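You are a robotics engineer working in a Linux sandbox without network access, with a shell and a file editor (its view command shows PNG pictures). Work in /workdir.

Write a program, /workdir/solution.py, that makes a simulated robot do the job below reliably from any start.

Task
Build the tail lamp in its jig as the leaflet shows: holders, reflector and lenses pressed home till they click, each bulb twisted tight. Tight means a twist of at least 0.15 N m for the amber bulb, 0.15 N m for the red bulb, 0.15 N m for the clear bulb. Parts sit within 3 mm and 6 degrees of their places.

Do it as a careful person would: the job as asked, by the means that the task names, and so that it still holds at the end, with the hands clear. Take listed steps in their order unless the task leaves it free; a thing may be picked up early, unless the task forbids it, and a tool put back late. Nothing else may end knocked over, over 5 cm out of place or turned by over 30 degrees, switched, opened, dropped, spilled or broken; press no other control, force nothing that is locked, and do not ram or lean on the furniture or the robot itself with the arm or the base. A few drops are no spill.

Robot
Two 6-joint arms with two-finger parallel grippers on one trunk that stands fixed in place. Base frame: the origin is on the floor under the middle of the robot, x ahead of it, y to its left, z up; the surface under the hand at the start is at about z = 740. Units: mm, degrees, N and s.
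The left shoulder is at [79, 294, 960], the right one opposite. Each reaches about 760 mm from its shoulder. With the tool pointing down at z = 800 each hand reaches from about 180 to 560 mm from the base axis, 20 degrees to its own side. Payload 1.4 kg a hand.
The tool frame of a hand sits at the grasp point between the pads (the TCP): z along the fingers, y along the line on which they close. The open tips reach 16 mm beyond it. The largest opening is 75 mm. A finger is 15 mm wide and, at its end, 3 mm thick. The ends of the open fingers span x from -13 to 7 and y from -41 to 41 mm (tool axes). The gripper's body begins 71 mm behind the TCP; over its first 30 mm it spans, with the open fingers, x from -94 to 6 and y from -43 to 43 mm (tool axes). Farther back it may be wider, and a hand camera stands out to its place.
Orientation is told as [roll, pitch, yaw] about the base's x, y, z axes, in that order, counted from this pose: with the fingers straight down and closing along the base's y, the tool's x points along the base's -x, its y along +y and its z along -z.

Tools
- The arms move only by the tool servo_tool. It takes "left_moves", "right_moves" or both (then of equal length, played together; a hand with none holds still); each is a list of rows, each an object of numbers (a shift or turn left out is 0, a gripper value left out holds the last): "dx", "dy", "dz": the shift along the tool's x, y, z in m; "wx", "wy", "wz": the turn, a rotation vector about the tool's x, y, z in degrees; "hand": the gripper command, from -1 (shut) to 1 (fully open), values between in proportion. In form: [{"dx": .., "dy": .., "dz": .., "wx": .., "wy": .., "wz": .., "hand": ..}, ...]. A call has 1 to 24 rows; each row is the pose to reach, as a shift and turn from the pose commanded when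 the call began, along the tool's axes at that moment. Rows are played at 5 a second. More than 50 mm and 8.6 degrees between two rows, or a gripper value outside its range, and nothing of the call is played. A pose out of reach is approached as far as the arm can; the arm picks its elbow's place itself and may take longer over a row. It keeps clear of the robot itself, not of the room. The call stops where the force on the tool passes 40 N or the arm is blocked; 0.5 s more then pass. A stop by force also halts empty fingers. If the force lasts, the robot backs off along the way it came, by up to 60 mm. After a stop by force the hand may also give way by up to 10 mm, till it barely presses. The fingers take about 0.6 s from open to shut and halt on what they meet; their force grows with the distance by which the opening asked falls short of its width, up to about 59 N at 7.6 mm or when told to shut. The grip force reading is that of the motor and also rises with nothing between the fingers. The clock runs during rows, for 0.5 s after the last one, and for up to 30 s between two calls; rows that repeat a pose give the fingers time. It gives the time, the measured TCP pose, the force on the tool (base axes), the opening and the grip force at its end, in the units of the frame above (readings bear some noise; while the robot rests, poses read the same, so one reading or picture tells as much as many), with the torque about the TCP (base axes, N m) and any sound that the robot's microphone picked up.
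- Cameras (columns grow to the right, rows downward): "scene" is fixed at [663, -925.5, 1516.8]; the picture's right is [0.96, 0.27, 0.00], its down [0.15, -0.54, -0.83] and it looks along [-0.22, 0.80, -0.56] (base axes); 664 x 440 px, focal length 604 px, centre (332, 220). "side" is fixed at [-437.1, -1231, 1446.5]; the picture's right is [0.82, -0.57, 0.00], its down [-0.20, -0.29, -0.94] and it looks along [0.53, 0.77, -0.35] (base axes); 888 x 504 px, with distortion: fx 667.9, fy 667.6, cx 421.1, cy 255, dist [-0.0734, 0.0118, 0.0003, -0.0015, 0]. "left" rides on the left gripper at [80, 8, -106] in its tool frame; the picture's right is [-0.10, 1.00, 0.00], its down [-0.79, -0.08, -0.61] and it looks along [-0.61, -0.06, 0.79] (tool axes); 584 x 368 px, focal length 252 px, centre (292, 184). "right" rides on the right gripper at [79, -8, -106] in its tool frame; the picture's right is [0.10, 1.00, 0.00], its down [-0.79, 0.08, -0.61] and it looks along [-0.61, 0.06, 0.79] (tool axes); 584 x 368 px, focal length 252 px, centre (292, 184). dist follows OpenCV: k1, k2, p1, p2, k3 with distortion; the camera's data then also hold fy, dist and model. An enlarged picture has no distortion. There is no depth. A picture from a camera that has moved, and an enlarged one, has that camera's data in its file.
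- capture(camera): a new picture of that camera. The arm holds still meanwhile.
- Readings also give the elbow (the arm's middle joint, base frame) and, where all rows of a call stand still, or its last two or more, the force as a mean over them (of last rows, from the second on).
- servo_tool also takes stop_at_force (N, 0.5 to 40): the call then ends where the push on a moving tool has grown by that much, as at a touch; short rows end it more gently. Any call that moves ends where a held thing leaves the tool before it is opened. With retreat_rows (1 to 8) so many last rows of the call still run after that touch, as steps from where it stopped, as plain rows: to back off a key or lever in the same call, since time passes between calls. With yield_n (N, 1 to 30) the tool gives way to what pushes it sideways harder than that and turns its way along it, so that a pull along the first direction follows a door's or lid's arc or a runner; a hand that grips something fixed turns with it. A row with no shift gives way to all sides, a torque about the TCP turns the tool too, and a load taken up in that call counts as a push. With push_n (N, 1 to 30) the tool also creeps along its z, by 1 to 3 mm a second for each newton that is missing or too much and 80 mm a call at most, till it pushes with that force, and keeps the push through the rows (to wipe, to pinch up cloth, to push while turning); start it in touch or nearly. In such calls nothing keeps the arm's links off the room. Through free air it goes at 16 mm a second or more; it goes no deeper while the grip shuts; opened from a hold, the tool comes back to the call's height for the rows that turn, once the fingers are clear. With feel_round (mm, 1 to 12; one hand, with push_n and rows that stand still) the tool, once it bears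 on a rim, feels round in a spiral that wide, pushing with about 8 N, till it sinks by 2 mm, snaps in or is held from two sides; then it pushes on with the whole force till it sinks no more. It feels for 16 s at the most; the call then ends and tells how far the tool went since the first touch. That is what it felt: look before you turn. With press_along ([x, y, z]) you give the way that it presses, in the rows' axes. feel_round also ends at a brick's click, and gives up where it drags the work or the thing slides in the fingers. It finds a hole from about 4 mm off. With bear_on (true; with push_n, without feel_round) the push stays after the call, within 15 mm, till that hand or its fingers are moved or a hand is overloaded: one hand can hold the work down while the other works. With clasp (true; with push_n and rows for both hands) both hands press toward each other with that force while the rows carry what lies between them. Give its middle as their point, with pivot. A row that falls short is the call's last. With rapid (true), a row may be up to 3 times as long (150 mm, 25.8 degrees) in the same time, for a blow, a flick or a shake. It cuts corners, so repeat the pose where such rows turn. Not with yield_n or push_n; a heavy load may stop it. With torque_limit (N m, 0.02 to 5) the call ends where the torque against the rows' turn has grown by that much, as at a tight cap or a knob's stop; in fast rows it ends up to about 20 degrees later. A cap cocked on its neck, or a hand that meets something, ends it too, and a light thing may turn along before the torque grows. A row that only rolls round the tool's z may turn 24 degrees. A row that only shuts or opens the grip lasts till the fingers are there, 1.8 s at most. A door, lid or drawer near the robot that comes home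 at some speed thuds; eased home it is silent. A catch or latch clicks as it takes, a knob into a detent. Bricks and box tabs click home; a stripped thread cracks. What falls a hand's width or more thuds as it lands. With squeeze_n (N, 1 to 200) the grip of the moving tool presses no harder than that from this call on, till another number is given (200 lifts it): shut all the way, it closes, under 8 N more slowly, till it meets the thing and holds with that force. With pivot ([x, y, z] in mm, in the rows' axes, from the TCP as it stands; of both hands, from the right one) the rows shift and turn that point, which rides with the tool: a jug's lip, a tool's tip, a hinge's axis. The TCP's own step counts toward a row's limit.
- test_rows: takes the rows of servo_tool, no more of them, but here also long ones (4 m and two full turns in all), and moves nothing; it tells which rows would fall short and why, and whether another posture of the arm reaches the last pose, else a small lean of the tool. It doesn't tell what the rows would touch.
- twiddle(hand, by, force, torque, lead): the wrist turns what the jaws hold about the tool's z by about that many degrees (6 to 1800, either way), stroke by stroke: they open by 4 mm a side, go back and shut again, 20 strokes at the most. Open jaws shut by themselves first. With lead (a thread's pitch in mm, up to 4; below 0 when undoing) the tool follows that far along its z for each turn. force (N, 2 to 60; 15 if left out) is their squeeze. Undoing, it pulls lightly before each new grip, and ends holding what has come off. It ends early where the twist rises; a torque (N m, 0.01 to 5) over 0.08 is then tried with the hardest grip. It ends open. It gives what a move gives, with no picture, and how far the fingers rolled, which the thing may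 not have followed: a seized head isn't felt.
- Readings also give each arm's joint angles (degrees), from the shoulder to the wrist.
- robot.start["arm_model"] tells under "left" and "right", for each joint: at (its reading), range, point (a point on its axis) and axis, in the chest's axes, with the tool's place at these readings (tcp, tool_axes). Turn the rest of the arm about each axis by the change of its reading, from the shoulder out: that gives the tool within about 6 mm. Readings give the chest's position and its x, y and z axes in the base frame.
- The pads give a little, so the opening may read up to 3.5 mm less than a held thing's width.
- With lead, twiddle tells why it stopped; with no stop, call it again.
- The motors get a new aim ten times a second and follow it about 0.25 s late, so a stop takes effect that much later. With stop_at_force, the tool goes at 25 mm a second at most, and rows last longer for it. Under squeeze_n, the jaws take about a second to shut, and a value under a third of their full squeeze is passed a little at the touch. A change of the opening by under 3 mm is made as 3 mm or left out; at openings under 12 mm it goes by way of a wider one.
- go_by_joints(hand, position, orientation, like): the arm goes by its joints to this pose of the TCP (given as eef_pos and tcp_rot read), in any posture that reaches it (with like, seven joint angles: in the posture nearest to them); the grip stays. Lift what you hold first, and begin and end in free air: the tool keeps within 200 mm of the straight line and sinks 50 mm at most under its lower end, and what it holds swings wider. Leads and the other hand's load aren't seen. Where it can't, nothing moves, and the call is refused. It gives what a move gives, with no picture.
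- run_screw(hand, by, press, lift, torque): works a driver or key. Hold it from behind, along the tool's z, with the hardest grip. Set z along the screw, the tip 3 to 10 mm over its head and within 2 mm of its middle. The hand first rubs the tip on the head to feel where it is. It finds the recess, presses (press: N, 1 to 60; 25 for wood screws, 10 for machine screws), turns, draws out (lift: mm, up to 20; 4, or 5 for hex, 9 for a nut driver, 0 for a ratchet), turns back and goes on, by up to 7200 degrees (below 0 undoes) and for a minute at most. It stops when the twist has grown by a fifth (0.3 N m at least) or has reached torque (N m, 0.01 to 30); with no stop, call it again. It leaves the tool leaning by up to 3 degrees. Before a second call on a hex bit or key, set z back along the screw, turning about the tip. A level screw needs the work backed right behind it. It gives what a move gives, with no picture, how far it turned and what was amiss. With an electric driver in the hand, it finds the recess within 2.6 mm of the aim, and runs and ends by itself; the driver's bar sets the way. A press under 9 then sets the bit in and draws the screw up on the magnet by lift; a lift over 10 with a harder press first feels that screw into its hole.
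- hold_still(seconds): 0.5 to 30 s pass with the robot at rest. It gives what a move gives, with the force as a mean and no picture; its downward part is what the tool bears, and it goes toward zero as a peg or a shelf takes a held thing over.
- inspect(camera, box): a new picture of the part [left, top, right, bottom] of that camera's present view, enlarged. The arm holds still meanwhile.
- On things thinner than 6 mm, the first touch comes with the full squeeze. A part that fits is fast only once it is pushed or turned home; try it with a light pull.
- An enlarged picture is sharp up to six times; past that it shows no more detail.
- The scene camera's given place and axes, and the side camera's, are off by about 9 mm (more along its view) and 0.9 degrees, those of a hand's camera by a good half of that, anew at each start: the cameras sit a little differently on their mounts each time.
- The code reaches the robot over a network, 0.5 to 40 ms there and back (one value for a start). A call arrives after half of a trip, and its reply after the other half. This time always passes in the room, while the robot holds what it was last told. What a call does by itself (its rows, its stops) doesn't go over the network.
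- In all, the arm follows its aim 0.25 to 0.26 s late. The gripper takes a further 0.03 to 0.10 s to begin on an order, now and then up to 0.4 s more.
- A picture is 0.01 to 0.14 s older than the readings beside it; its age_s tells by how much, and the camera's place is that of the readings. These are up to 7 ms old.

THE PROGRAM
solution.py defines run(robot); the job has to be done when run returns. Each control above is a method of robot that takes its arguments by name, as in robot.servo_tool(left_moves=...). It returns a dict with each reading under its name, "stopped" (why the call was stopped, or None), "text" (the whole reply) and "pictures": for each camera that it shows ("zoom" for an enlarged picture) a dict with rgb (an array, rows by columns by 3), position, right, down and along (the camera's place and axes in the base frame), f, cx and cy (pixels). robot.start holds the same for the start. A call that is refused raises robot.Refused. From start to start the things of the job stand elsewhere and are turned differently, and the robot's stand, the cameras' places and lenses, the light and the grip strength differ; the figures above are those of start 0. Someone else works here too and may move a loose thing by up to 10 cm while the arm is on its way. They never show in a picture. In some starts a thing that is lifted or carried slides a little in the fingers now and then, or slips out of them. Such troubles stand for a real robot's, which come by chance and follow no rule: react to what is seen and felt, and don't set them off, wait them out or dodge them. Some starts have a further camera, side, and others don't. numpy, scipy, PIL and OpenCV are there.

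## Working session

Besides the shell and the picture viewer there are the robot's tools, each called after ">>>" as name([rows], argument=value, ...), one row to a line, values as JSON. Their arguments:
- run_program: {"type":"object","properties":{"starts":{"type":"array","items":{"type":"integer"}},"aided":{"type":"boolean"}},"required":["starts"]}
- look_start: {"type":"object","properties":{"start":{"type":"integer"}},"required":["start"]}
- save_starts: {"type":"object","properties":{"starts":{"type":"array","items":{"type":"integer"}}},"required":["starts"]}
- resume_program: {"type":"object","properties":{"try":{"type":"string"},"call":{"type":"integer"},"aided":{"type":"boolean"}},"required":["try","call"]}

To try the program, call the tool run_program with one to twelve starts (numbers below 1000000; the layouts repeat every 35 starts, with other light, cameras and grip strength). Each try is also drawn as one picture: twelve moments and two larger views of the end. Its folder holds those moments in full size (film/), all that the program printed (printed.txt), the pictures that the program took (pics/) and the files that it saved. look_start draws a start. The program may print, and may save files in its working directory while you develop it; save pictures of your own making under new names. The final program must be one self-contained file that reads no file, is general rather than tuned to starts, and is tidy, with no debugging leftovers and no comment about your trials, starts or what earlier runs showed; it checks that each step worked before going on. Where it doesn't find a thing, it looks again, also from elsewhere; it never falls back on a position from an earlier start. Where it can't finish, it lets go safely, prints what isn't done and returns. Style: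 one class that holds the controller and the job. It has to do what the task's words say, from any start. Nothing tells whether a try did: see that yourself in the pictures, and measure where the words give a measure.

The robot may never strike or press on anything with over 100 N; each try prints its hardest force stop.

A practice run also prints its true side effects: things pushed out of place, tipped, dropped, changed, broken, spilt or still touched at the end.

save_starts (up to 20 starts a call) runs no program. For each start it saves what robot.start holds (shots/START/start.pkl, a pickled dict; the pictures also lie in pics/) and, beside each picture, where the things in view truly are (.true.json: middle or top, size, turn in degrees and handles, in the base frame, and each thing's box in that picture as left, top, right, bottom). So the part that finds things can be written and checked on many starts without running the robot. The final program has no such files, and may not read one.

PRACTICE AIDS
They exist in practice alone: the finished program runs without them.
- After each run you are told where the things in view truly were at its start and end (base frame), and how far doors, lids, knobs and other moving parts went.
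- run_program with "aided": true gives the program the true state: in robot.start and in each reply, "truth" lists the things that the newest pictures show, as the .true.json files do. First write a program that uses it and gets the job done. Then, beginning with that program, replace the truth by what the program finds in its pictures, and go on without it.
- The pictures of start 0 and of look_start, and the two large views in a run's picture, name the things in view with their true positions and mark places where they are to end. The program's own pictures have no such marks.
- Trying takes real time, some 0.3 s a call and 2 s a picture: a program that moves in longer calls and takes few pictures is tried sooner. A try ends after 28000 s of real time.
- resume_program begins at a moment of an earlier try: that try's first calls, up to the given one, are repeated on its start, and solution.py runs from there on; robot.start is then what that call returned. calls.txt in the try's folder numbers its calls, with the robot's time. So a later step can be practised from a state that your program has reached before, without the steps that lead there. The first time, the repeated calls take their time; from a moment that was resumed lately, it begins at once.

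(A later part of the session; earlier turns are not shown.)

View /tmp/m.png

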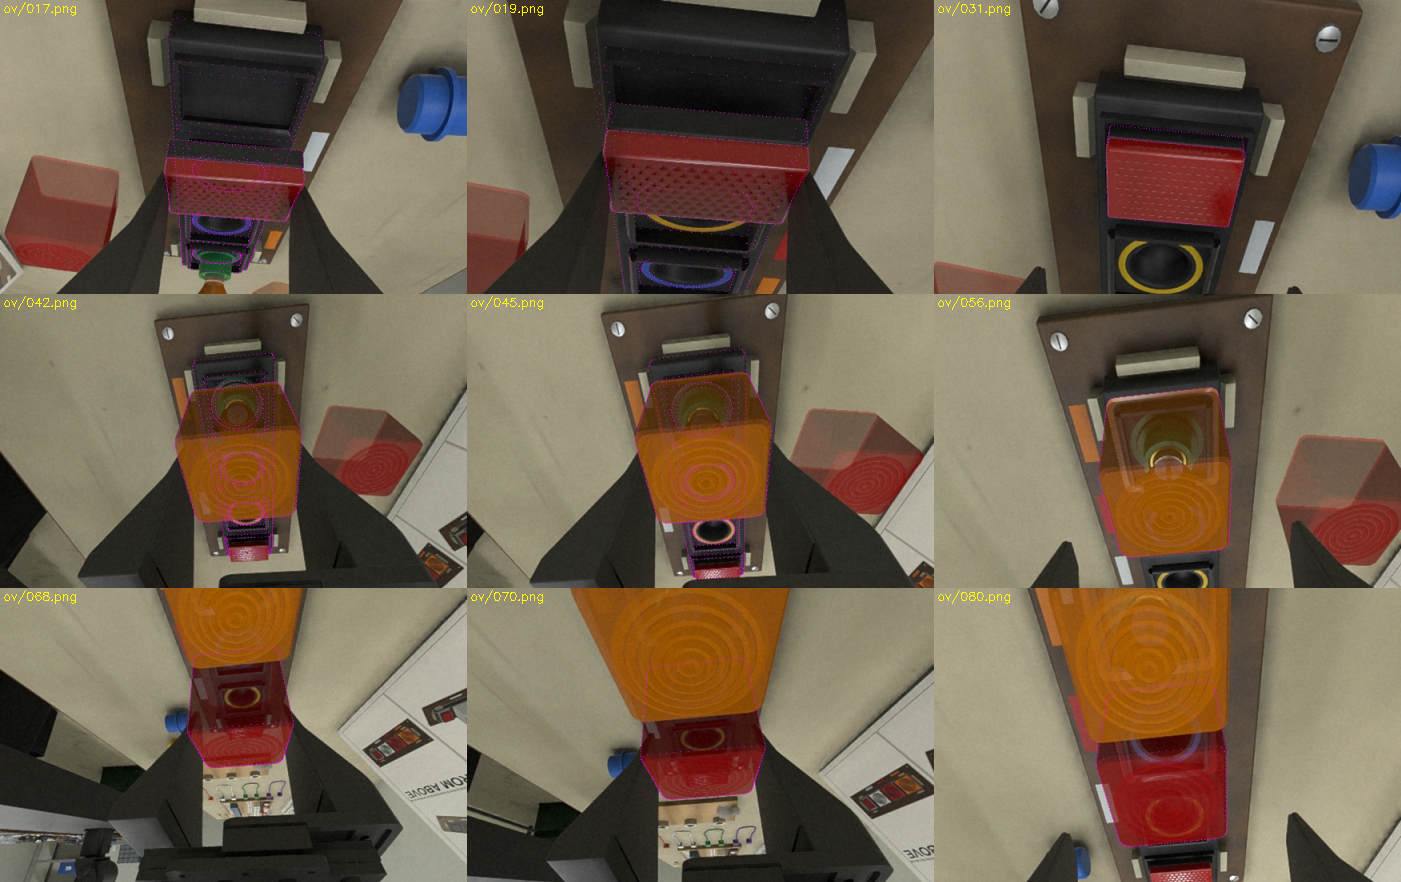

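```bash
cd /workdir && ls -la . src dev && wc -l src/*.py dev/*.py && cat src/10_geometry.py
```

```text
.:
total 36
drwxr-xr-x  8 agent agent 4096 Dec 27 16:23 .
drwxr-xr-x 22 root  root  4096 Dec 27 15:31 ..
drwxr-xr-x  3 agent agent 4096 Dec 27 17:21 dev
drwxr-xr-x  2 agent agent 4096 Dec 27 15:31 pics
drwxr-xr-x 31 agent agent 4096 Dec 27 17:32 runs
drwxr-xr-x 37 agent agent 4096 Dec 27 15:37 shots
-rw-r--r--  1 agent agent 1129 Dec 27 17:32 solution.py
drwxr-xr-x  2 agent agent 4096 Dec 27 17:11 src
drwxr-xr-x  3 agent agent 4096 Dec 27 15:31 start0

dev:
total 168
drwxr-xr-x 3 agent agent  4096 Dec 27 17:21 .
drwxr-xr-x 8 agent agent  4096 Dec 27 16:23 ..
drwxr-xr-x 2 agent agent  4096 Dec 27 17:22 __pycache__
-rw-r--r-- 1 agent agent  2189 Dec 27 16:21 abscal.py
-rw-r--r-- 1 agent agent  3486 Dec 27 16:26 abscal2.py
-rw-r--r-- 1 agent agent   131 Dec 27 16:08 build.py
-rw-r--r-- 1 agent agent   417 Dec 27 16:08 colstat.py
-rw-r--r-- 1 agent agent  1848 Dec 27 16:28 devtools.py
-rw-r--r-- 1 agent agent  2162 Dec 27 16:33 evalclose.py
-rw-r--r-- 1 agent agent  1077 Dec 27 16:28 evalfind.py
-rw-r--r-- 1 agent agent  2110 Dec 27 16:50 evalplan.py
-rw-r--r-- 1 agent agent  2797 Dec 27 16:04 fingercal.py
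-rw-r--r-- 1 agent agent  5876 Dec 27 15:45 geo.py
-rw-r--r-- 1 agent agent  2618 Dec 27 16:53 harness.py
-rw-r--r-- 1 agent agent  3180 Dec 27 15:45 jigcal.py
-rw-r--r-- 1 agent agent  1094 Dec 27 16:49 jigs.pkl
-rw-r--r-- 1 agent agent 70808 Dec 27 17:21 job.py
-rw-r--r-- 1 agent agent  4241 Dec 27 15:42 kin.py
-rw-r--r-- 1 agent agent   620 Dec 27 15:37 list.py
-rw-r--r-- 1 agent agent  1063 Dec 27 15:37 mont.py
-rw-r--r-- 1 agent agent  4074 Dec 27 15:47 partcal.py
-rw-r--r-- 1 agent agent  2171 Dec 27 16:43 shapefit.py
-rw-r--r-- 1 agent agent   908 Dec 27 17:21 steps.py

src:
total 96
drwxr-xr-x 2 agent agent  4096 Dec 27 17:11 .
drwxr-xr-x 8 agent agent  4096 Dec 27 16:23 ..
-rw-r--r-- 1 agent agent 19544 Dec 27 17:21 10_geometry.py
-rw-r--r-- 1 agent agent  5233 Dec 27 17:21 15_things.py
-rw-r--r-- 1 agent agent  9180 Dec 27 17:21 20_arms.py
-rw-r--r-- 1 agent agent 14234 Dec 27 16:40 30_sight.py
-rw-r--r-- 1 agent agent  4921 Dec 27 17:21 40_room.py
-rw-r--r-- 1 agent agent  5342 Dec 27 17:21 45_plan.py
-rw-r--r-- 1 agent agent  5158 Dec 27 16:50 50_survey.py
-rw-r--r-- 1 agent agent  7196 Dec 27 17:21 60_handling.py
   417 src/10_geometry.py
   108 src/15_things.py
   171 src/20_arms.py
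   236 src/30_sight.py
    83 src/40_room.py
    90 src/45_plan.py
   106 src/50_survey.py
   142 src/60_handling.py
    33 dev/abscal.py
    49 dev/abscal2.py
     3 dev/build.py
     9 dev/colstat.py
    29 dev/devtools.py
    32 dev/evalclose.py
    17 dev/evalfind.py
    43 dev/evalplan.py
    42 dev/fingercal.py
   111 dev/geo.py
    40 dev/harness.py
    58 dev/jigcal.py
  1353 dev/job.py
    77 dev/kin.py
    10 dev/list.py
    18 dev/mont.py
    65 dev/partcal.py
    35 dev/shapefit.py
    20 dev/steps.py
  3397 total
"""Builds the tail lamp in its jig: housing, holders, bulbs, reflector, lenses.

Each arm first calibrates itself by looking at the jig.  Parts are found by colour and outline
with the hand cameras, carried with grasps that a small planner picks (by way of the bench where
one grasp will not do), and every step is checked by sound, feel and sight.
Units are mm, degrees and N.  Poses are 4 x 4 matrices in the robot's base frame.
"""
from types import SimpleNamespace as Record

import cv2
import numpy as np
from scipy.spatial import ConvexHull
from scipy.spatial.transform import Rotation

inv, norm = np.linalg.inv, np.linalg.norm


# ---------------------------------------------------------------- rigid motions

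def pose(place=(0, 0, 0), axes=np.eye(3)):
    place, axes = np.asarray(place, float), np.asarray(axes, float)
    T = np.zeros(np.broadcast_shapes(place.shape[:-1], axes.shape[:-2]) + (4, 4))
    T[..., :3, :3], T[..., :3, 3], T[..., 3, 3] = axes, place, 1
    return T


def shift(x=0, y=0, z=0):
    return pose((x, y, z))


def about(axis, degrees):
    """Rotation matrices about x, y or z (0, 1, 2)."""
    angle = np.radians(degrees)
    R = np.zeros(np.shape(angle) + (3, 3))
    i, j = (axis + 1) % 3, (axis + 2) % 3
    R[..., axis, axis] = 1
    R[..., i, i] = R[..., j, j] = np.cos(angle)
    R[..., j, i], R[..., i, j] = np.sin(angle), -np.sin(angle)
    return R


def turn(axis, degrees):
    return pose(axes=about(axis, degrees))


def step(d):
    """The pose for a shift d[:3] and a rotation vector d[3:]."""
    d = np.asarray(d, float)
    axes = Rotation.from_rotvec(d[..., 3:].reshape(-1, 3), degrees=True).as_matrix()
    return pose(d[..., :3], axes.reshape(d.shape[:-1] + (3, 3)))


def between(A, B):
    """The step that leads from pose A to pose B, in A's axes."""
    D = inv(A) @ B
    spin = Rotation.from_matrix(D[..., :3, :3].reshape(-1, 3, 3)).as_rotvec(degrees=True)
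    return np.concatenate([D[..., :3, 3], spin.reshape(D.shape[:-2] + (3,))], -1)


def subdivide(start, poses, stride, angle):
    """The poses with as many more between them as keep each step within a stride and an angle."""
    out = []
    for A, B in zip([start, *poses], poses):
        d = between(A, B)
        n = max(1, int(np.ceil(max(norm(d[:3]) / stride, norm(d[3:]) / angle))))
        out += [A @ step(d * k / n) for k in range(1, n + 1)]
    return out


def carried(T, point=(0, 0, 0)):
    """The matrix that turns a small step of a frame's child T into the same step of the frame."""
    R, (x, y, z) = T[:3, :3], T[:3, 3] - point
    lever = np.radians([[0, -z, y], [z, 0, -x], [-y, x, 0]])
    return np.block([[R, lever @ R], [np.zeros((3, 3)), R]])


def apply(T, points):
    return np.asarray(points, float) @ np.swapaxes(T[..., :3, :3], -1, -2) + (
        T[:3, 3] if T.ndim == 2 else T[..., None, :3, 3])


def unit(v):
    return np.asarray(v, float) / np.maximum(norm(v, axis=-1, keepdims=True), 1e-9)


def angle_between(a, b):
    return np.degrees(np.arccos(np.clip((unit(a) * unit(b)).sum(-1), -1, 1)))


def ramp(value, zero, one):
    return np.clip((value - zero) / (one - zero), 0, 1)


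# ---------------------------------------------------------------- shapes
# A shape is a set of convex solids with sample points along their edges.  A row of `edges` holds
# the point, the tangent, the normals of both faces, the outward direction, the colour step that
# is expected toward the inside (zero: any) and 0, 1 or 2 for outline only, crease or paint.

ANY, BRIGHT, DARK = (0, 0, 0), (.33, .33, .33), (-.33, -.33, -.33)
CUE = {"green": (-.7, 1, -.3), "blue": (-.7, -.2, .9), "yellow": (.45, .45, -.9),
       "amber": (.8, 0, -.8), "red": (.8, -.5, -.3), "clear": (-1, -.2, 1.3), "white": BRIGHT}


def ring(radius, z, x=0, y=0, n=40):
    a = np.arange(n) * 2 * np.pi / n
    return np.c_[x + radius * np.cos(a), y + radius * np.sin(a), np.full(n, z)]


def rect(half_x, half_y, z, x=0, y=0, radius=0):
    corners = []
    for k, (sx, sy) in enumerate(((1, 1), (-1, 1), (-1, -1), (1, -1))):
        for a in np.radians(90 * k + np.array([0, 30, 60, 90] if radius else [0])):
            corners.append((x + sx * (half_x - radius) + radius * np.cos(a),
                            y + sy * (half_y - radius) + radius * np.sin(a), z))
    return np.array(corners)


def edge_rows(a, b, gap, normals, outward, cue, kind):
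    n = max(1, round(norm(b - a) / gap))
    points = a + (b - a) * (np.arange(n)[:, None] + .5) / n
    return np.c_[points, np.tile(np.r_[unit(b - a), normals, outward, cue, kind], (n, 1))]


def solid(outlines, colour=None, cue=ANY, creases=False, gap=2.):
    corners = np.vstack(outlines)
    hull = ConvexHull(corners)
    normals, rows = hull.equations[:, :3], []
    for f, neighbours in enumerate(hull.neighbors):
        for k, g in enumerate(neighbours):
            flat = normals[f] @ normals[g]
            if g > f and flat < .9998:
                a, b = corners[np.delete(hull.simplices[f], k)]
                rows.append(edge_rows(a, b, gap, np.r_[normals[f], normals[g]],
                                      unit(normals[f] + normals[g]), cue, creases and flat < .85))
    body = Record(corners=corners, planes=np.unique(hull.equations.round(4), axis=0), colour=colour)
    return Record(edges=np.vstack(rows), solids=[body], patches=[body])


def paint(outline, colour=None, cue=ANY, gap=2., up=(0, 0, 1)):
    rows = [edge_rows(a, b, gap, np.r_[up, up], np.cross(unit(b - a), (0, 0, 1)), cue, 2)
            for a, b in zip(outline, np.roll(outline, -1, 0))]
    patches = [Record(corners=outline, colour=colour)] if colour else []
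    return Record(edges=np.vstack(rows), solids=[], patches=patches)


def join(*shapes):
    return Record(edges=np.vstack([s.edges for s in shapes]),
                  solids=[b for s in shapes for b in s.solids],
                  patches=[b for s in shapes for b in s.patches])


def hidden(eye, points, solids, margin=.3):
    """Which points have one of the solids between them and the eye."""
    out = np.zeros(len(points), bool)
    for body in solids:
        a = body.planes[:, :3] @ eye + body.planes[:, 3] + margin
        b = points @ body.planes[:, :3].T + body.planes[:, 3] + margin
        t = a / np.where(np.abs(a - b) < 1e-9, 1e-9, a - b)
        enter = np.where((a > 0) & (b <= 0), t, 0).max(1)
        leave = np.where((a <= 0) & (b > 0), t, 1).min(1)
        out |= ~((a > 0) & (b > 0)).any(1) & (enter < leave)
    return out


# Jig and housing share their axes: x runs from the amber end to the reflector, z is up.
BENCH_Z, JIG_TOP, BOARD_TOP = 740., 8., 10.
BENCH_X, BENCH_Y = (-520., 560.), (-256., 425.)
SOCKET_X = (-86., -24., 38.)
HOLDER_COLOURS, LAMP_COLOURS = ("green", "blue", "yellow"), ("amber", "red", "clear")
DECK, REFLECTOR_X, BORE = 17.3, 94., 12.
FLANGE, HOLDER_TOP, GLOBE_Z, GLOBE_R, LENS_TOP, REFLECTOR_TOP = 12., 30., 34., 12.63, 57., 13.8


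def jig_shape():
    parts = [solid([rect(144.3, 54.7, z) for z in (0, -7.6)], "brown", DARK, gap=5)]
    profile = ((0, 0), (6.6, 0), (10.7, 1.5))
    for a in (-1, 1):
        parts.append(solid([rect(4.05 - c, 20.1, z, a * (122.85 + c)) for z, c in profile], "pale", BRIGHT, True))
        for b in (-1, 1):
            parts.append(solid([rect(12.05, 4.05 - c, z, a * 100.05, b * (33.75 + c)) for z, c in profile],
                               "pale", BRIGHT, True))
            parts.append(solid([ring(3.9, z, a * 136.05, b * 46.05, 12) for z in (0, 1.3)], "pale", BRIGHT))
    for x, colour in zip(SOCKET_X, ("amber", "red", "white")):
        parts.append(paint(rect(18.2, 4.7, 0, x - .1, -46.5), colour, CUE[colour]))
    return join(*parts)


def housing_shape():
    parts = [solid([rect(117.8, 28.8, z) for z in (0, DECK - .3)], "black", DARK, gap=3)]
    for x, colour in zip(SOCKET_X, HOLDER_COLOURS):
        parts.append(paint(ring(19.9, DECK, x), colour, CUE[colour]))
        parts.append(paint(ring(16.75, DECK, x), "black", -np.array(CUE[colour])))
        wall = np.vstack([rect(1.7, 21.2, DECK, 22.7), rect(.95, 21.2, 23, 21.95)])
        parts += [solid([wall @ about(2, 90 * k).T + (x, 0, 0)], gap=4) for k in range(4)]
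    for s in (-1, 1):
        parts.append(solid([rect(.8, 26.6, z, REFLECTOR_X + s * 17.7) for z in (DECK, 21.1)], gap=4))
        parts.append(solid([rect(16.9, .8, z, REFLECTOR_X, s * 25.8) for z in (DECK, 21.1)], gap=4))
    return join(*parts)


def holder_shape(colour):
    cue = CUE[colour]
    return join(solid([ring(11.1, 0), ring(12.82, 1.55), ring(12.82, FLANGE)], colour, cue, gap=1),
                solid([ring(16, FLANGE), ring(16, FLANGE + 2.5)], colour, cue, gap=1),
                solid([ring(12.82, FLANGE + 2.5), ring(12.82, HOLDER_TOP)], colour, cue, True, 1),
                paint(ring(9, HOLDER_TOP - 1), gap=1), paint(ring(7.8, HOLDER_TOP - 1), "bore", DARK, 1))


def bulb_shape(colour):
    glass = ((7, 18.4), (10.2, 26), (12.05, 30), (GLOBE_R, GLOBE_Z), (12.1, 38), (10.3, 42), (7.4, 45), (1, 46.95))
    return join(solid([ring(5.9, 0), ring(7.5, 1.6), ring(7.5, 18.4)], "metal", gap=1),
                solid([ring(r, z, n=32) for r, z in glass], colour, CUE[colour], gap=1))


def lens_shape(colour):
    outlines = [rect(half, half, z, radius=4.7) for half, z in ((28, 0), (28, 55), (26.1, LENS_TOP))]
    return join(solid(outlines, colour + " glass", CUE[colour], gap=1.5),
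                paint(rect(27.5, 27.5, 55.8, radius=4.7), None, CUE[colour], 3))


def reflector_shape():
    top = [rect(15 - c, 22.8 - c, z) for z, c in ((7.6, 0), (REFLECTOR_TOP - 1.5, 0), (REFLECTOR_TOP, 1.5))]
    return join(solid([rect(15, 22.8, z) for z in (0, 7.6)], "black", DARK, gap=1), solid(top, "red", CUE["red"], gap=1))


def board_shape():
    sockets = [solid([ring(13, z, 30, y, 24) for z in (BOARD_TOP, 22)], "pale", BRIGHT) for y in (-60, 0, 60)]
    return join(solid([rect(65, 95, z) for z in (0, BOARD_TOP)], "wood", (.6, 0, -.8), gap=5), *sockets)


def leaflet_shape():
    """The leaning card; its origin is the middle of its lower edge."""
    return solid([rect(210, 1, 0), rect(210, 1, 265, 0, 186)], "white", (0, 0, .7), gap=8)


def finger_shape(width):
    """The fingers as the hand's own camera sees them, in the tool's axes."""
    sections = ((16, -4.2, 6.1, 2.95), (1.1, -17.9, 5.7, 5.85), (-11, -27, 5.8, 8), (-45, -55, 5.4, 22.5))
    parts = []
    for s in (-1, 1):
        for pair in zip(sections, sections[1:]):
            parts.append(solid([[(back, s * width / 2, z), (front, s * width / 2, z),
                                 (front, s * (width / 2 + thick), z),
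                                 (max(back, front - 12), s * (width / 2 + thick), z)]
                                for z, back, front, thick in pair], cue=DARK, gap=1))
    shape = join(*parts)
    E = shape.edges
    lengthwise, outer = np.abs(E[:, 5]) > .2, np.abs(E[:, 1]) > width / 2 + 1
    shape.edges = E[(lengthwise & outer) | (E[:, 2] > 15)]
    shape.edges[:, :3] = apply(inv(step((-.3, 0, 1.4, 0, .7, 0))), shape.edges[:, :3])
    shape.solids = []
    return shape


# ---------------------------------------------------------------- the arms

SIDE = {"left": 1, "right": -1}
DOWN = np.diag([-1., 1, -1])
UPPER_ARM, FOREARM, WRIST_DROP, WRIST_TO_TCP = 264., np.array([245., 0, 60]), 74., np.array([44., 0, 166.3])
JOINT_LOW = np.array([-100., -60, 24, -88, 2, -118])
JOINT_HIGH = np.array([100., 118, 160, 88, 178, 118])
FRICTION = np.array([.04, .3, .16, .38, .4, .4])
JOINT_SPREAD, MOUNT_SPREAD = (.6, .6, 1.2, 3, 2.5, 3), (3.5, 3.5, 7, .5, .5, .5)
FULL_OPEN, JAW_GAP, PAD = 75., 5.5, np.array([-1.5, 0, 8])
HOVER, REGRASP, SQUEEZE = 60., 5., 30.
CELL, MAP_CORNER, MAP_CELLS = 2., np.array([0., -800.]), (520, 800)


def under(chart, points):
    """The values of a chart of the bench under some points."""
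    cell = np.clip((points[..., :2] - MAP_CORNER) / CELL, 0, np.array(MAP_CELLS) - 1).astype(int)
    return chart[cell[..., 0], cell[..., 1]]


def arm_links(hand, shoulder, q):
    """The tool's pose, the elbow, the forearm's end and the wrist's axes at joint angles q."""
    s = SIDE[hand]
    swing = about(2, -s * q[..., 0])
    upper = swing @ about(1, q[..., 1])
    fore = upper @ about(1, q[..., 2] - 90)
    wrist = fore @ about(1, q[..., 3] - 90)
    axes = wrist @ about(0, s * (q[..., 4] - 90)) @ about(2, s * q[..., 5]) @ DOWN
    elbow = shoulder + 20 * swing[..., 0] + UPPER_ARM * upper[..., 2]
    end = elbow + fore @ FOREARM
    return pose(end - WRIST_DROP * wrist[..., 2] + axes @ WRIST_TO_TCP, axes), elbow, end, wrist


def arm_joints(hand, shoulder, T):
    """The joint angles for tool poses T; an elbow angle of about 14 tells that it is too far."""
    s, axes = SIDE[hand], T[..., :3, :3]
    centre = T[..., :3, 3] - axes @ WRIST_TO_TCP - shoulder
    swing = np.degrees(np.arctan2(centre[..., 1], centre[..., 0]))
    M = about(2, -swing) @ axes @ DOWN
    pitch = np.arctan2(M[..., 0, 2], M[..., 2, 2])
    out = norm(centre[..., :2], axis=-1) - 20 + WRIST_DROP * np.sin(pitch)
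    up = centre[..., 2] + WRIST_DROP * np.cos(pitch)
    span, fore = np.hypot(out, up), norm(FOREARM)
    lean = np.arccos(np.clip((UPPER_ARM ** 2 + span ** 2 - fore ** 2) / (2 * UPPER_ARM * span), -1, 1))
    bend = np.arccos(np.clip((span ** 2 - UPPER_ARM ** 2 - fore ** 2) / (2 * UPPER_ARM * fore), -1, 1))
    q2 = np.degrees(np.arctan2(out, up) - lean)
    q3 = np.degrees(bend + np.arctan2(FOREARM[2], FOREARM[0]))
    return np.stack([-s * swing, q2, q3, np.degrees(pitch) - q2 - q3 + 180,
                     90 - s * np.degrees(np.arcsin(np.clip(M[..., 1, 2], -1, 1))),
                     s * np.degrees(np.arctan2(M[..., 1, 0], M[..., 1, 1]))], -1)


def camera_mount(hand):
    s = SIDE[hand]
    axes = Rotation.from_matrix([[-.0975 * s, -.787, -.6092], [.9952, -.077 * s, -.0597 * s], [0, -.6121, .7908]])
    return pose((79.45, 7.8 * s, -107.2), axes.as_matrix())


def hand_points(width):
    """Points on the outside of the fingers, the gripper and its camera, in the tool's axes."""
    points = []
    for z, back, thick in ((16, -4.5, 3), (11, -9.5, 4), (6, -14, 5), (0, -20, 6), (-11, -33, 8), (-23, -52, 14),
                           (-35, -70, 20), (-47, -86, 25), (-60, -94, 26)):
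        for x in np.linspace(back, 6.2, int((6 - back) / (8 if z > 0 else 20)) + 2):
            points += [(x, s * (width / 2 + y), z) for s in (-1, 1) for y in (0, thick)]
    points += [(x, y, -72) for x in (-94, -60, -28, 6) for y in np.linspace(-56, 56, 8)]
    points += [(x, y, -100) for x in (-94, 6) for y in (-45, -15, 15, 45)]
    points += [(x, 0, -110) for x in (25, 40, 55)]
    cube = np.array([(x, y, z) for x in (-15, 15) for y in (-22, 0, 22) for z in (-15, 15)])
    return np.vstack([points, cube @ about(1, -37).T + (88, 0, -118)])


HAND_CORNERS = np.vstack([hand_points(0)[-12:], rect(50, 58, -66, -44), rect(50, 45, -100, -44)])


# ---------------------------------------------------------------- pictures

def project(view, points):
    """Pixels of points that are given in the camera's axes."""
    return points[..., :2] / np.maximum(points[..., 2:], 1) * view.f + view.centre


def pixels(view, T, points):
    return project(view, apply(inv(view.T) @ T, points))


def on_plane(view, pixel, z):
    ray = view.T[:3, :3] @ np.r_[(np.asarray(pixel) - view.centre) / view.f, 1]
    return view.T[:3, 3] + ray * (z - view.T[2, 3]) / min(ray[2], -1e-3)


def fill(image, outline, value=1):
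    hull = cv2.convexHull((np.clip(outline, -4000, 4000) * 8).astype(np.int32))
    cv2.fillConvexPoly(image, hull, value, cv2.LINE_8, 3)


def visible_edges(view, shape, T, mask):
    """The shape's edge samples that show when it lies at T in the camera's axes."""
    E, eye = shape.edges, inv(T)[:3, 3]
    sight = unit(eye - E[:, :3])
    facing1, facing2 = (sight * E[:, 6:9]).sum(1), (sight * E[:, 9:12]).sum(1)
    outline = (facing1 > 0) != (facing2 > 0)
    keep = outline | ((np.minimum(facing1, facing2) > .12) & (E[:, 18] > 0))
    E, outline = E[keep], outline[keep]
    X = apply(T, E[:, :3])
    u = project(view, X)
    keep = (X[:, 2] > 30) & (u > 3).all(1) & (u < view.size - 4).all(1)
    column, row = u[keep].round().astype(int).T
    keep[keep] = ~mask[row, column]
    keep[keep] = ~hidden(eye, E[keep, :3] + 1.3 * E[keep, 6:9] * (E[keep, 18:] > 1), shape.solids)
    E, X, u, outline = E[keep], X[keep], u[keep], outline[keep]
    if len({body.colour for body in shape.solids}) == 1:
        outline &= ~hidden(eye, 2 * E[:, :3] - eye, shape.solids)
    tangent = project(view, X + E[:, 3:6] @ T[:3, :3].T * .1) - u
    outward = project(view, X + E[:, 12:15] @ T[:3, :3].T * .1) - u
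    normal = unit(tangent[:, ::-1] * (1, -1))
    normal *= np.where((normal * outward).sum(1) < 0, -1, 1)[:, None]
    return E[:, :3], u, normal, E[:, 15:18] * (outline | (E[:, 18] > 1))[:, None]


def nearest_edges(view, u, normal, cue, reach):
    """How far along each normal the picture has a fitting edge, and how strong it is."""
    s = np.arange(-reach - 2, reach + 2.01)
    line = u[:, None] + s[None, :, None] * normal[:, None]
    across = (normal[:, ::-1] * (1, -1))[:, None]
    profile = sum(cv2.remap(view.smooth, (line + k * across).astype(np.float32), None, cv2.INTER_LINEAR,
                            borderMode=cv2.BORDER_REPLICATE) for k in (-1.2, 0, 1.2)) / 3
    slope = (profile[:, :-2] - profile[:, 2:]) / 2
    r = np.where(cue.any(1)[:, None], (slope * cue[:, None]).sum(2), np.sqrt((slope ** 2).mean(2)))
    peak = (r[:, 1:-1] >= r[:, :-2]) & (r[:, 1:-1] > r[:, 2:])
    merit = peak * np.sqrt(np.maximum(r[:, 1:-1], 0)) * np.exp(-.5 * (s[2:-2] / reach) ** 2)
    k, j = merit.argmax(1) + 1, np.arange(len(u))
    a, b, c = r[j, k - 1], r[j, k], r[j, k + 1]
    offset = s[k + 1] + np.clip(.5 * (a - c) / np.minimum(a - 2 * b + c, -1e-6), -.5, .5)
    return offset, b * (merit.max(1) > 0)


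def fit_edges(view, shape, T, cov, reach, mask, start=None):
    """Moves a shape, expected at T with covariance cov, onto the picture's edges.

    Gives its pose, the picture's information about it and the share of its edges that were found."""
    expected = inv(view.T) @ T
    T, stiffness = expected if start is None else inv(view.T) @ start, inv(cov)
    finest = 2 + view.f / 700
    for reach in np.geomspace(max(reach, finest), finest, 5).round().astype(int):
        X, u, normal, cue = visible_edges(view, shape, T, mask)
        if len(X) < 15:
            return None
        offset, strength = nearest_edges(view, u, normal, cue, reach)
        target, trust = u + offset[:, None] * normal, ramp(strength, .7, 3.5)
        # Neighbouring samples share their errors, so many of them count as no more than sixty.
        share = min(1., 60 / len(X)) / (.3 + view.f / 2500) ** 2
        for scale in reach / np.array([1.5, 2, 2.5, 2.5]):
            Y = apply(T, X)
            miss = ((target - project(view, Y)) * normal).sum(1)
            g = np.c_[normal, -(normal * Y[:, :2]).sum(1) / Y[:, 2]] / Y[:, 2:] * view.f @ T[:3, :3]
            J = np.c_[g, np.radians(np.cross(X, g))]
            weight = share * trust / (1 + (miss / scale) ** 2) ** 2
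            information = J.T @ (J * weight[:, None])
            T = T @ step(np.linalg.solve(information + stiffness,
                                         J.T @ (weight * miss) + stiffness @ between(T, expected)))
    found = (np.abs(miss) < finest * .55) & (trust > .15)
    return Record(T=view.T @ T, information=information, found=found.mean(), count=len(X), points=X, hits=found)
```

```bash
cd /workdir && cat src/15_things.py src/20_arms.py
```

```text
# ---------------------------------------------------------------- colours and things

# Ranges of log(red / green), log(blue / green) and log(brightness), all against the bench top.
COLOURS = {
    "brown": ((.12, .55), (-.4, .15), (-2.2, -.45)),
    "black": ((-.2, .1), (-.05, .5), (-4, -.7)),
    "wood": ((.1, .4), (-.6, -.12), (-1, .4)),
    "white": ((-.15, .05), (.07, .4), (-.6, 1)),
    "pale": ((-.15, .1), (-.15, .3), (-.5, 1)),
    "green": ((-2, -.25), (-1.2, .1), (-2.5, .5)),
    "blue": ((-2, -.15), (.35, 2), (-2.5, .5)),
    "yellow": ((0, .3), (-4, -.62), (-2, .6)),
    "amber": ((.33, .8), (-4, -.62), (-2, .6)),
    "red": ((.58, 3), (-.25, .6), (-2.5, .5)),
    "clear": ((-.2, .04), (.06, .3), (-.65, 1)),
    "metal": ((-.2, .1), (.03, .3), (-1, 1)),
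    "amber glass": ((.09, .65), (-1.6, -.085), (-1.3, .6)),
    "red glass": ((.1, 1.6), (-.09, .2), (-1.6, .5)),
    "clear glass": ((-.2, .02), (.03, .3), (-.7, 1)),
}


def alike(one, other):
    """Whether two colours can be taken for each other."""
    return all(a[0] < b[1] - .05 and b[0] < a[1] - .05 for a, b in zip(COLOURS[one], COLOURS[other]))


def make_thing(kind, colour, shape, symmetry, tilts=(0,)):
    """symmetry tells in how many turns about its z it looks the same; 0 stands for round."""
    corners = np.vstack([body.corners for body in shape.solids])
    middle = (corners.min(0) + corners.max(0)) / 2
    rests = []
    for tilt in tilts:
        T = turn(1, tilt) @ shift(*-middle)
        rests.append(shift(z=-apply(T, corners)[:, 2].min()) @ T)
    return Record(kind=kind, colour=colour, shape=shape, symmetry=symmetry, rests=rests, corners=corners,
                  middle=middle, radius=norm(corners - middle, axis=1).max(), T=None, home=False, aside=False)


def make_grasps(thing, holds, floor, leans):
    """The ways to hold a thing.  Each has the tool's poses in the thing's axes for all turns that don't show.

    A hold gives the point that comes between the pads, the turn of the jaws, the width there and a
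    cost.  Coming from above, the fingers stay higher on the thing than floor."""
    turns = turn(2, np.linspace(0, 360, thing.symmetry or 24, endpoint=False))
    grasps = []
    for point, spin, width, cost in holds:
        for lean in leans:
            G = shift(*point) @ turn(2, spin) @ turn(1, lean) @ pose(axes=DOWN) @ shift(*-PAD)
            if abs(lean) < 75:
                G = shift(z=max(floor - apply(G, hand_points(width)[:36])[:, 2].min(), 0)) @ G
            grasps.append(Record(poses=turns @ G, point=point, width=width, lean=lean, cost=cost))
    return grasps


def list_things():
    things = {"jig": make_thing("jig", "brown", jig_shape(), 1),
              "leaflet": make_thing("leaflet", "white", leaflet_shape(), 1),
              "board": make_thing("board", "wood", board_shape(), 1),
              "housing": make_thing("housing", "black", housing_shape(), 1)}
    for colour in LAMP_COLOURS:
        things[colour + " lens"] = make_thing("lens", colour + " glass", lens_shape(colour), 4)
    for colour in HOLDER_COLOURS:
        things[colour + " holder"] = make_thing("holder", colour, holder_shape(colour), 0, (0, 101.6, 88, 180))
    things["reflector"] = make_thing("reflector", "red", reflector_shape(), 2)
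    for colour in LAMP_COLOURS:
        things[colour + " bulb"] = make_thing("bulb", colour, bulb_shape(colour), 0, (81,))
    ways = {"housing": ([((x, 0, 10), spin, 57.6, abs(x) / 30) for x in (0, -30, 30) for spin in (0, 180)],
                        2.5, range(-36, 37, 12)),
            "holder": ([((0, 0, 25), 0, 25.6, 0)], 19, range(-120, 121, 6)),
            "bulb": ([((0, 0, GLOBE_Z), 0, 2 * GLOBE_R, 0)], 0, range(-96, 97, 6)),
            "reflector": ([((0, 0, 10), 0, 45.6, 0), ((0, 0, 10), 90, 30, .3)], 5.3, range(-48, 49, 12)),
            "lens": ([((0, 0, 38), 0, 56, 0)], 0, range(-48, 49, 12))}
    for name, thing in things.items():
        thing.name = name
        if thing.kind in ways:
            thing.grasps = make_grasps(thing, *ways[thing.kind])
    return things


def middle_of(thing):
    return apply(thing.T, thing.middle)


def painted(view, thing, T):
    """For each of a thing's colours, the pixels that would show it."""
    labels, names, eye = np.zeros(view.size[::-1], np.uint8), [None], apply(inv(T), view.T[:3, 3])
    patches = [p for p in thing.shape.patches if p.colour and (hasattr(p, "planes") or eye[2] > p.corners[0, 2])]
    to_camera = inv(view.T) @ T
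    for patch in sorted(patches, key=lambda p: round(p.corners.mean(0) @ T[2, :3], 2)):
        if patch.colour not in names:
            names.append(patch.colour)
        fill(labels, project(view, apply(to_camera, patch.corners)), names.index(patch.colour))
    return {name: labels == k for k, name in enumerate(names) if name}


def covered(view, T, points):
    """The pixels behind the hull of those points that lie before the camera."""
    area, X = np.zeros(view.size[::-1], np.uint8), apply(inv(view.T) @ T, points)
    if (X[:, 2] > 20).any():
        fill(area, project(view, X[X[:, 2] > 20]))
    return area > 0


def grown(mask, by):
    return cv2.dilate(mask.astype(np.uint8), np.ones((2 * by + 1, 2 * by + 1), np.uint8)) > 0


class TailLampJob:
    """The controller of both arms and the job."""

    def __init__(self, robot):
        self.robot, self.reading = robot, robot.start
        self.chest = np.array(robot.start["chest position"], float)
        self.shoulder = {h: self.chest + np.r_[robot.start["arm_model"][h]["point"][0][:2], 0] for h in SIDE}
        self.joint_offset = {h: np.zeros(6) for h in SIDE}
        self.arm_offset = {h: np.zeros(3) for h in SIDE}
        self.mount = {h: camera_mount(h) for h in SIDE}
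        self.wanted = {h: self.read_pose(h) for h in SIDE}
        self.commanded = dict(self.wanted)
        self.sense = {h: np.zeros(6) for h in SIDE}
        self.tint = {h: np.ones(3) for h in SIDE}
        self.held = {h: None for h in SIDE}
        self.heard, self.taken, self.failed = [], [], []
        self.sightings, self.solved = [], np.zeros(30)
        self.things = list_things()
        self.jig = self.things["jig"]

    # ------------------------------------------------------------ kinematics

    def links(self, hand, q):
        """arm_links for the true arm at the motors' angles q."""
        return arm_links(hand, self.shoulder[hand] + self.arm_offset[hand], q + self.joint_offset[hand])

    def joints_for(self, hand, T):
        """The motors' angles that put the tool truly at the poses T."""
        return arm_joints(hand, self.shoulder[hand] + self.arm_offset[hand], T) - self.joint_offset[hand]

    def bulk(self, hand, T, points):
        """Points of the hand and points round the wrist at the true tool poses T."""
        _, _, end, wrist = self.links(hand, self.joints_for(hand, T))
        centre = T[..., :3, 3] - T[..., :3, :3] @ WRIST_TO_TCP
        balls = np.stack([end, centre, centre - 50 * wrist[..., 0], centre + 55 * wrist[..., 0]], -2)
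        balls = balls[..., None, :] + 42 * np.vstack([np.eye(3), -np.eye(3)])
        return np.concatenate([apply(T, points), balls.reshape(T.shape[:-2] + (24, 3))], -2)

    def margin(self, hand, T):
        """About how many degrees the arm keeps from its joints' ends and its trunk at the true tool poses T."""
        q = self.joints_for(hand, T)
        inside = np.minimum(q - JOINT_LOW, JOINT_HIGH - q).min(-1)
        stretch = q[..., 2] + self.joint_offset[hand][2] - JOINT_LOW[2] + 4
        x, y, z = np.moveaxis(self.bulk(hand, T, HAND_CORNERS) - self.chest, -1, 0)
        trunk = np.minimum.reduce([np.maximum(x - 161, z + 99), np.maximum(x - 145, np.abs(y) - 15),
                                   np.maximum(np.hypot(x - 60, np.abs(y) - 300) - 73, z - 84)]).min(-1)
        return np.minimum.reduce([inside, stretch, trunk / 2.5 + 2])

    def read_pose(self, hand):
        axes = Rotation.from_euler("xyz", self.reading[hand + "_tcp_rot"], degrees=True).as_matrix()
        return pose(self.reading[hand + "_eef_pos"], axes @ DOWN)

    def true_pose(self, hand, T):
        return self.links(hand, arm_joints(hand, self.shoulder[hand], T))[0]

    def motor_pose(self, hand, T):
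        return arm_links(hand, self.shoulder[hand], self.joints_for(hand, T))[0]

    def tool(self, hand):
        """Where the tool truly is."""
        return self.true_pose(hand, self.read_pose(hand))

    def aim(self, hand):
        """Where the tool is truly meant to be."""
        return self.true_pose(hand, self.wanted[hand])

    def width(self, hand):
        return self.reading[hand + "_width"]

    # ------------------------------------------------------------ moving

    def call(self, name, **arguments):
        reply = getattr(self.robot, name)(**arguments)
        if "clock" in reply:
            self.reading = reply
            self.heard += [line for line in reply["text"].splitlines() if line.startswith("heard")]
        return reply

    def play(self, hand, path, opening=None, rest=0, stride=40., **options):
        """Moves through the true tool poses of a path.  Gives the reason if it was stopped.

        Each joint is commanded ahead by the angle that its friction holds it back."""
        shoulder, wanted = self.shoulder[hand], self.wanted[hand]
        poses = subdivide(wanted, [self.motor_pose(hand, T) for T in path], stride, 7.2)
        ahead, q = [], arm_joints(hand, shoulder, wanted)
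        for T in poses:
            q, before = arm_joints(hand, shoulder, T), q
            self.sense[hand] = np.clip(self.sense[hand] + (q - before) / .08, -1, 1)
            ahead.append(arm_links(hand, shoulder, q + FRICTION * self.sense[hand])[0])
        ahead = subdivide(self.commanded[hand], ahead, 49, 8.5)
        ahead += (ahead or [self.commanded[hand]])[-1:] * rest
        self.wanted[hand], stopped = (poses or [wanted])[-1], None
        for first in range(0, len(ahead), 24):
            rows = []
            for T in ahead[first:first + 24]:
                d = between(self.commanded[hand], T) * (.001, .001, .001, 1, 1, 1)
                rows.append(dict(zip(("dx", "dy", "dz", "wx", "wy", "wz"), d.tolist())))
                if opening is not None:
                    rows[-1]["hand"] = float(np.clip(2 * opening / FULL_OPEN - 1, -1, 1))
            stopped = self.call("servo_tool", **{hand + "_moves": rows}, **options)["stopped"]
            self.commanded[hand] = T
            if stopped:
                break
        if stopped or rest > 1 or "push_n" in options:
            self.take_stock(hand, stopped or "push_n" in options)
        return stopped

    def take_stock(self, hand, slack=True):
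        """Goes on from where the arm has come to rest."""
        self.wanted[hand] = self.read_pose(hand)
        self.sense[hand] = self.sense[hand] * (not slack)
        q = arm_joints(hand, self.shoulder[hand], self.wanted[hand])
        self.commanded[hand] = arm_links(hand, self.shoulder[hand], q + FRICTION * self.sense[hand])[0]

    def joint_path(self, hand, start, goal):
        a, b = self.joints_for(hand, start), self.joints_for(hand, goal)
        d = between(start, goal)
        n = int(max(np.abs(b - a).max() / 7, norm(d[3:]) / 7, norm(d[:3]) / 34)) + 1
        return self.links(hand, a + (b - a) * np.arange(1, n + 1)[:, None] / n)[0]

    # ------------------------------------------------------------ pictures

    def picture(self, hand, points=None, pad=1.15):
        """A picture from a hand's camera, enlarged to the given points if there are any."""
        shown = self.robot.start["pictures"][hand]
        size = np.array(shown["rgb"].shape[1::-1])
        box = None
        if points is not None:
            whole = Record(f=shown["f"], centre=np.array([shown["cx"], shown["cy"]]))
            u = np.clip(project(whole, apply(inv(self.tool(hand) @ self.mount[hand]), points)), 0, size)
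            half = size / 2 * max((np.ptp(u, axis=0) / size).max() * pad, .2)
            if half[0] < .45 * size[0]:
                middle = np.clip((u.min(0) + u.max(0)) / 2, half, size - half)
                box = [int(v) for v in np.r_[middle - half, middle + half].round()]
        if box:
            shot = self.call("inspect", camera=hand, box=box)["pictures"]["zoom"]
        else:
            shot = self.call("capture", camera=hand)["pictures"][hand]
        return self.make_view(hand, shot, self.width(hand))

    def make_view(self, hand, shot, width):
        axes = Rotation.from_matrix(np.array([shot["right"], shot["down"], shot["along"]]).T).as_matrix()
        rgb = np.asarray(shot["rgb"])
        view = Record(hand=hand, rgb=rgb, f=shot["f"], centre=np.array([shot["cx"], shot["cy"]]) - .5,
                      size=np.array(rgb.shape[1::-1]), width=width, colours={},
                      smooth=cv2.GaussianBlur(rgb.astype(np.float32), (0, 0), .6 + shot["f"] / 2000),
                      joints=arm_joints(hand, self.shoulder[hand], pose(shot["position"], axes) @ inv(camera_mount(hand))))
        self.place_view(view)
        return view

    def place_view(self, view):
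        """Sets a view's camera pose and the mask of the hand itself from the present calibration."""
        view.T = self.links(view.hand, view.joints)[0] @ self.mount[view.hand]
        mask, to_camera = np.zeros(view.size[::-1], np.uint8), inv(self.mount[view.hand])
        sections = ((16.5, -5, 3.2), (1, -19, 6.2), (-11, -30, 8.5), (-45, -70, 23.5), (-66, -90, 25))
        for s in (-1, 1):
            for pair in zip(sections, sections[1:]):
                corners = [(x, s * (view.width / 2 + y), z) for z, back, thick in pair
                           for x, y in ((back, 0), (6.5, 0), (6.5, thick))]
                fill(mask, project(view, apply(to_camera, corners)))
        fill(mask, project(view, apply(to_camera, np.vstack([rect(50, 63, z, -43) for z in (-62, -100)]))))
        grow = 2 * int(1.5 + view.f / 250) + 1
        view.mask = cv2.dilate(mask, np.ones((grow, grow), np.uint8)) > 0

    def viewpoint(self, hand, point, distance, yaw, pitch, roll=0, raised=16):
        """The tool pose that puts a point so many degrees above the middle of the picture."""
        axes = about(2, yaw) @ about(1, pitch) @ about(0, roll) @ DOWN
        sight = self.mount[hand] @ turn(0, raised) @ (0, 0, distance, 1)
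        return pose(point - axes @ sight[:3], axes)
```

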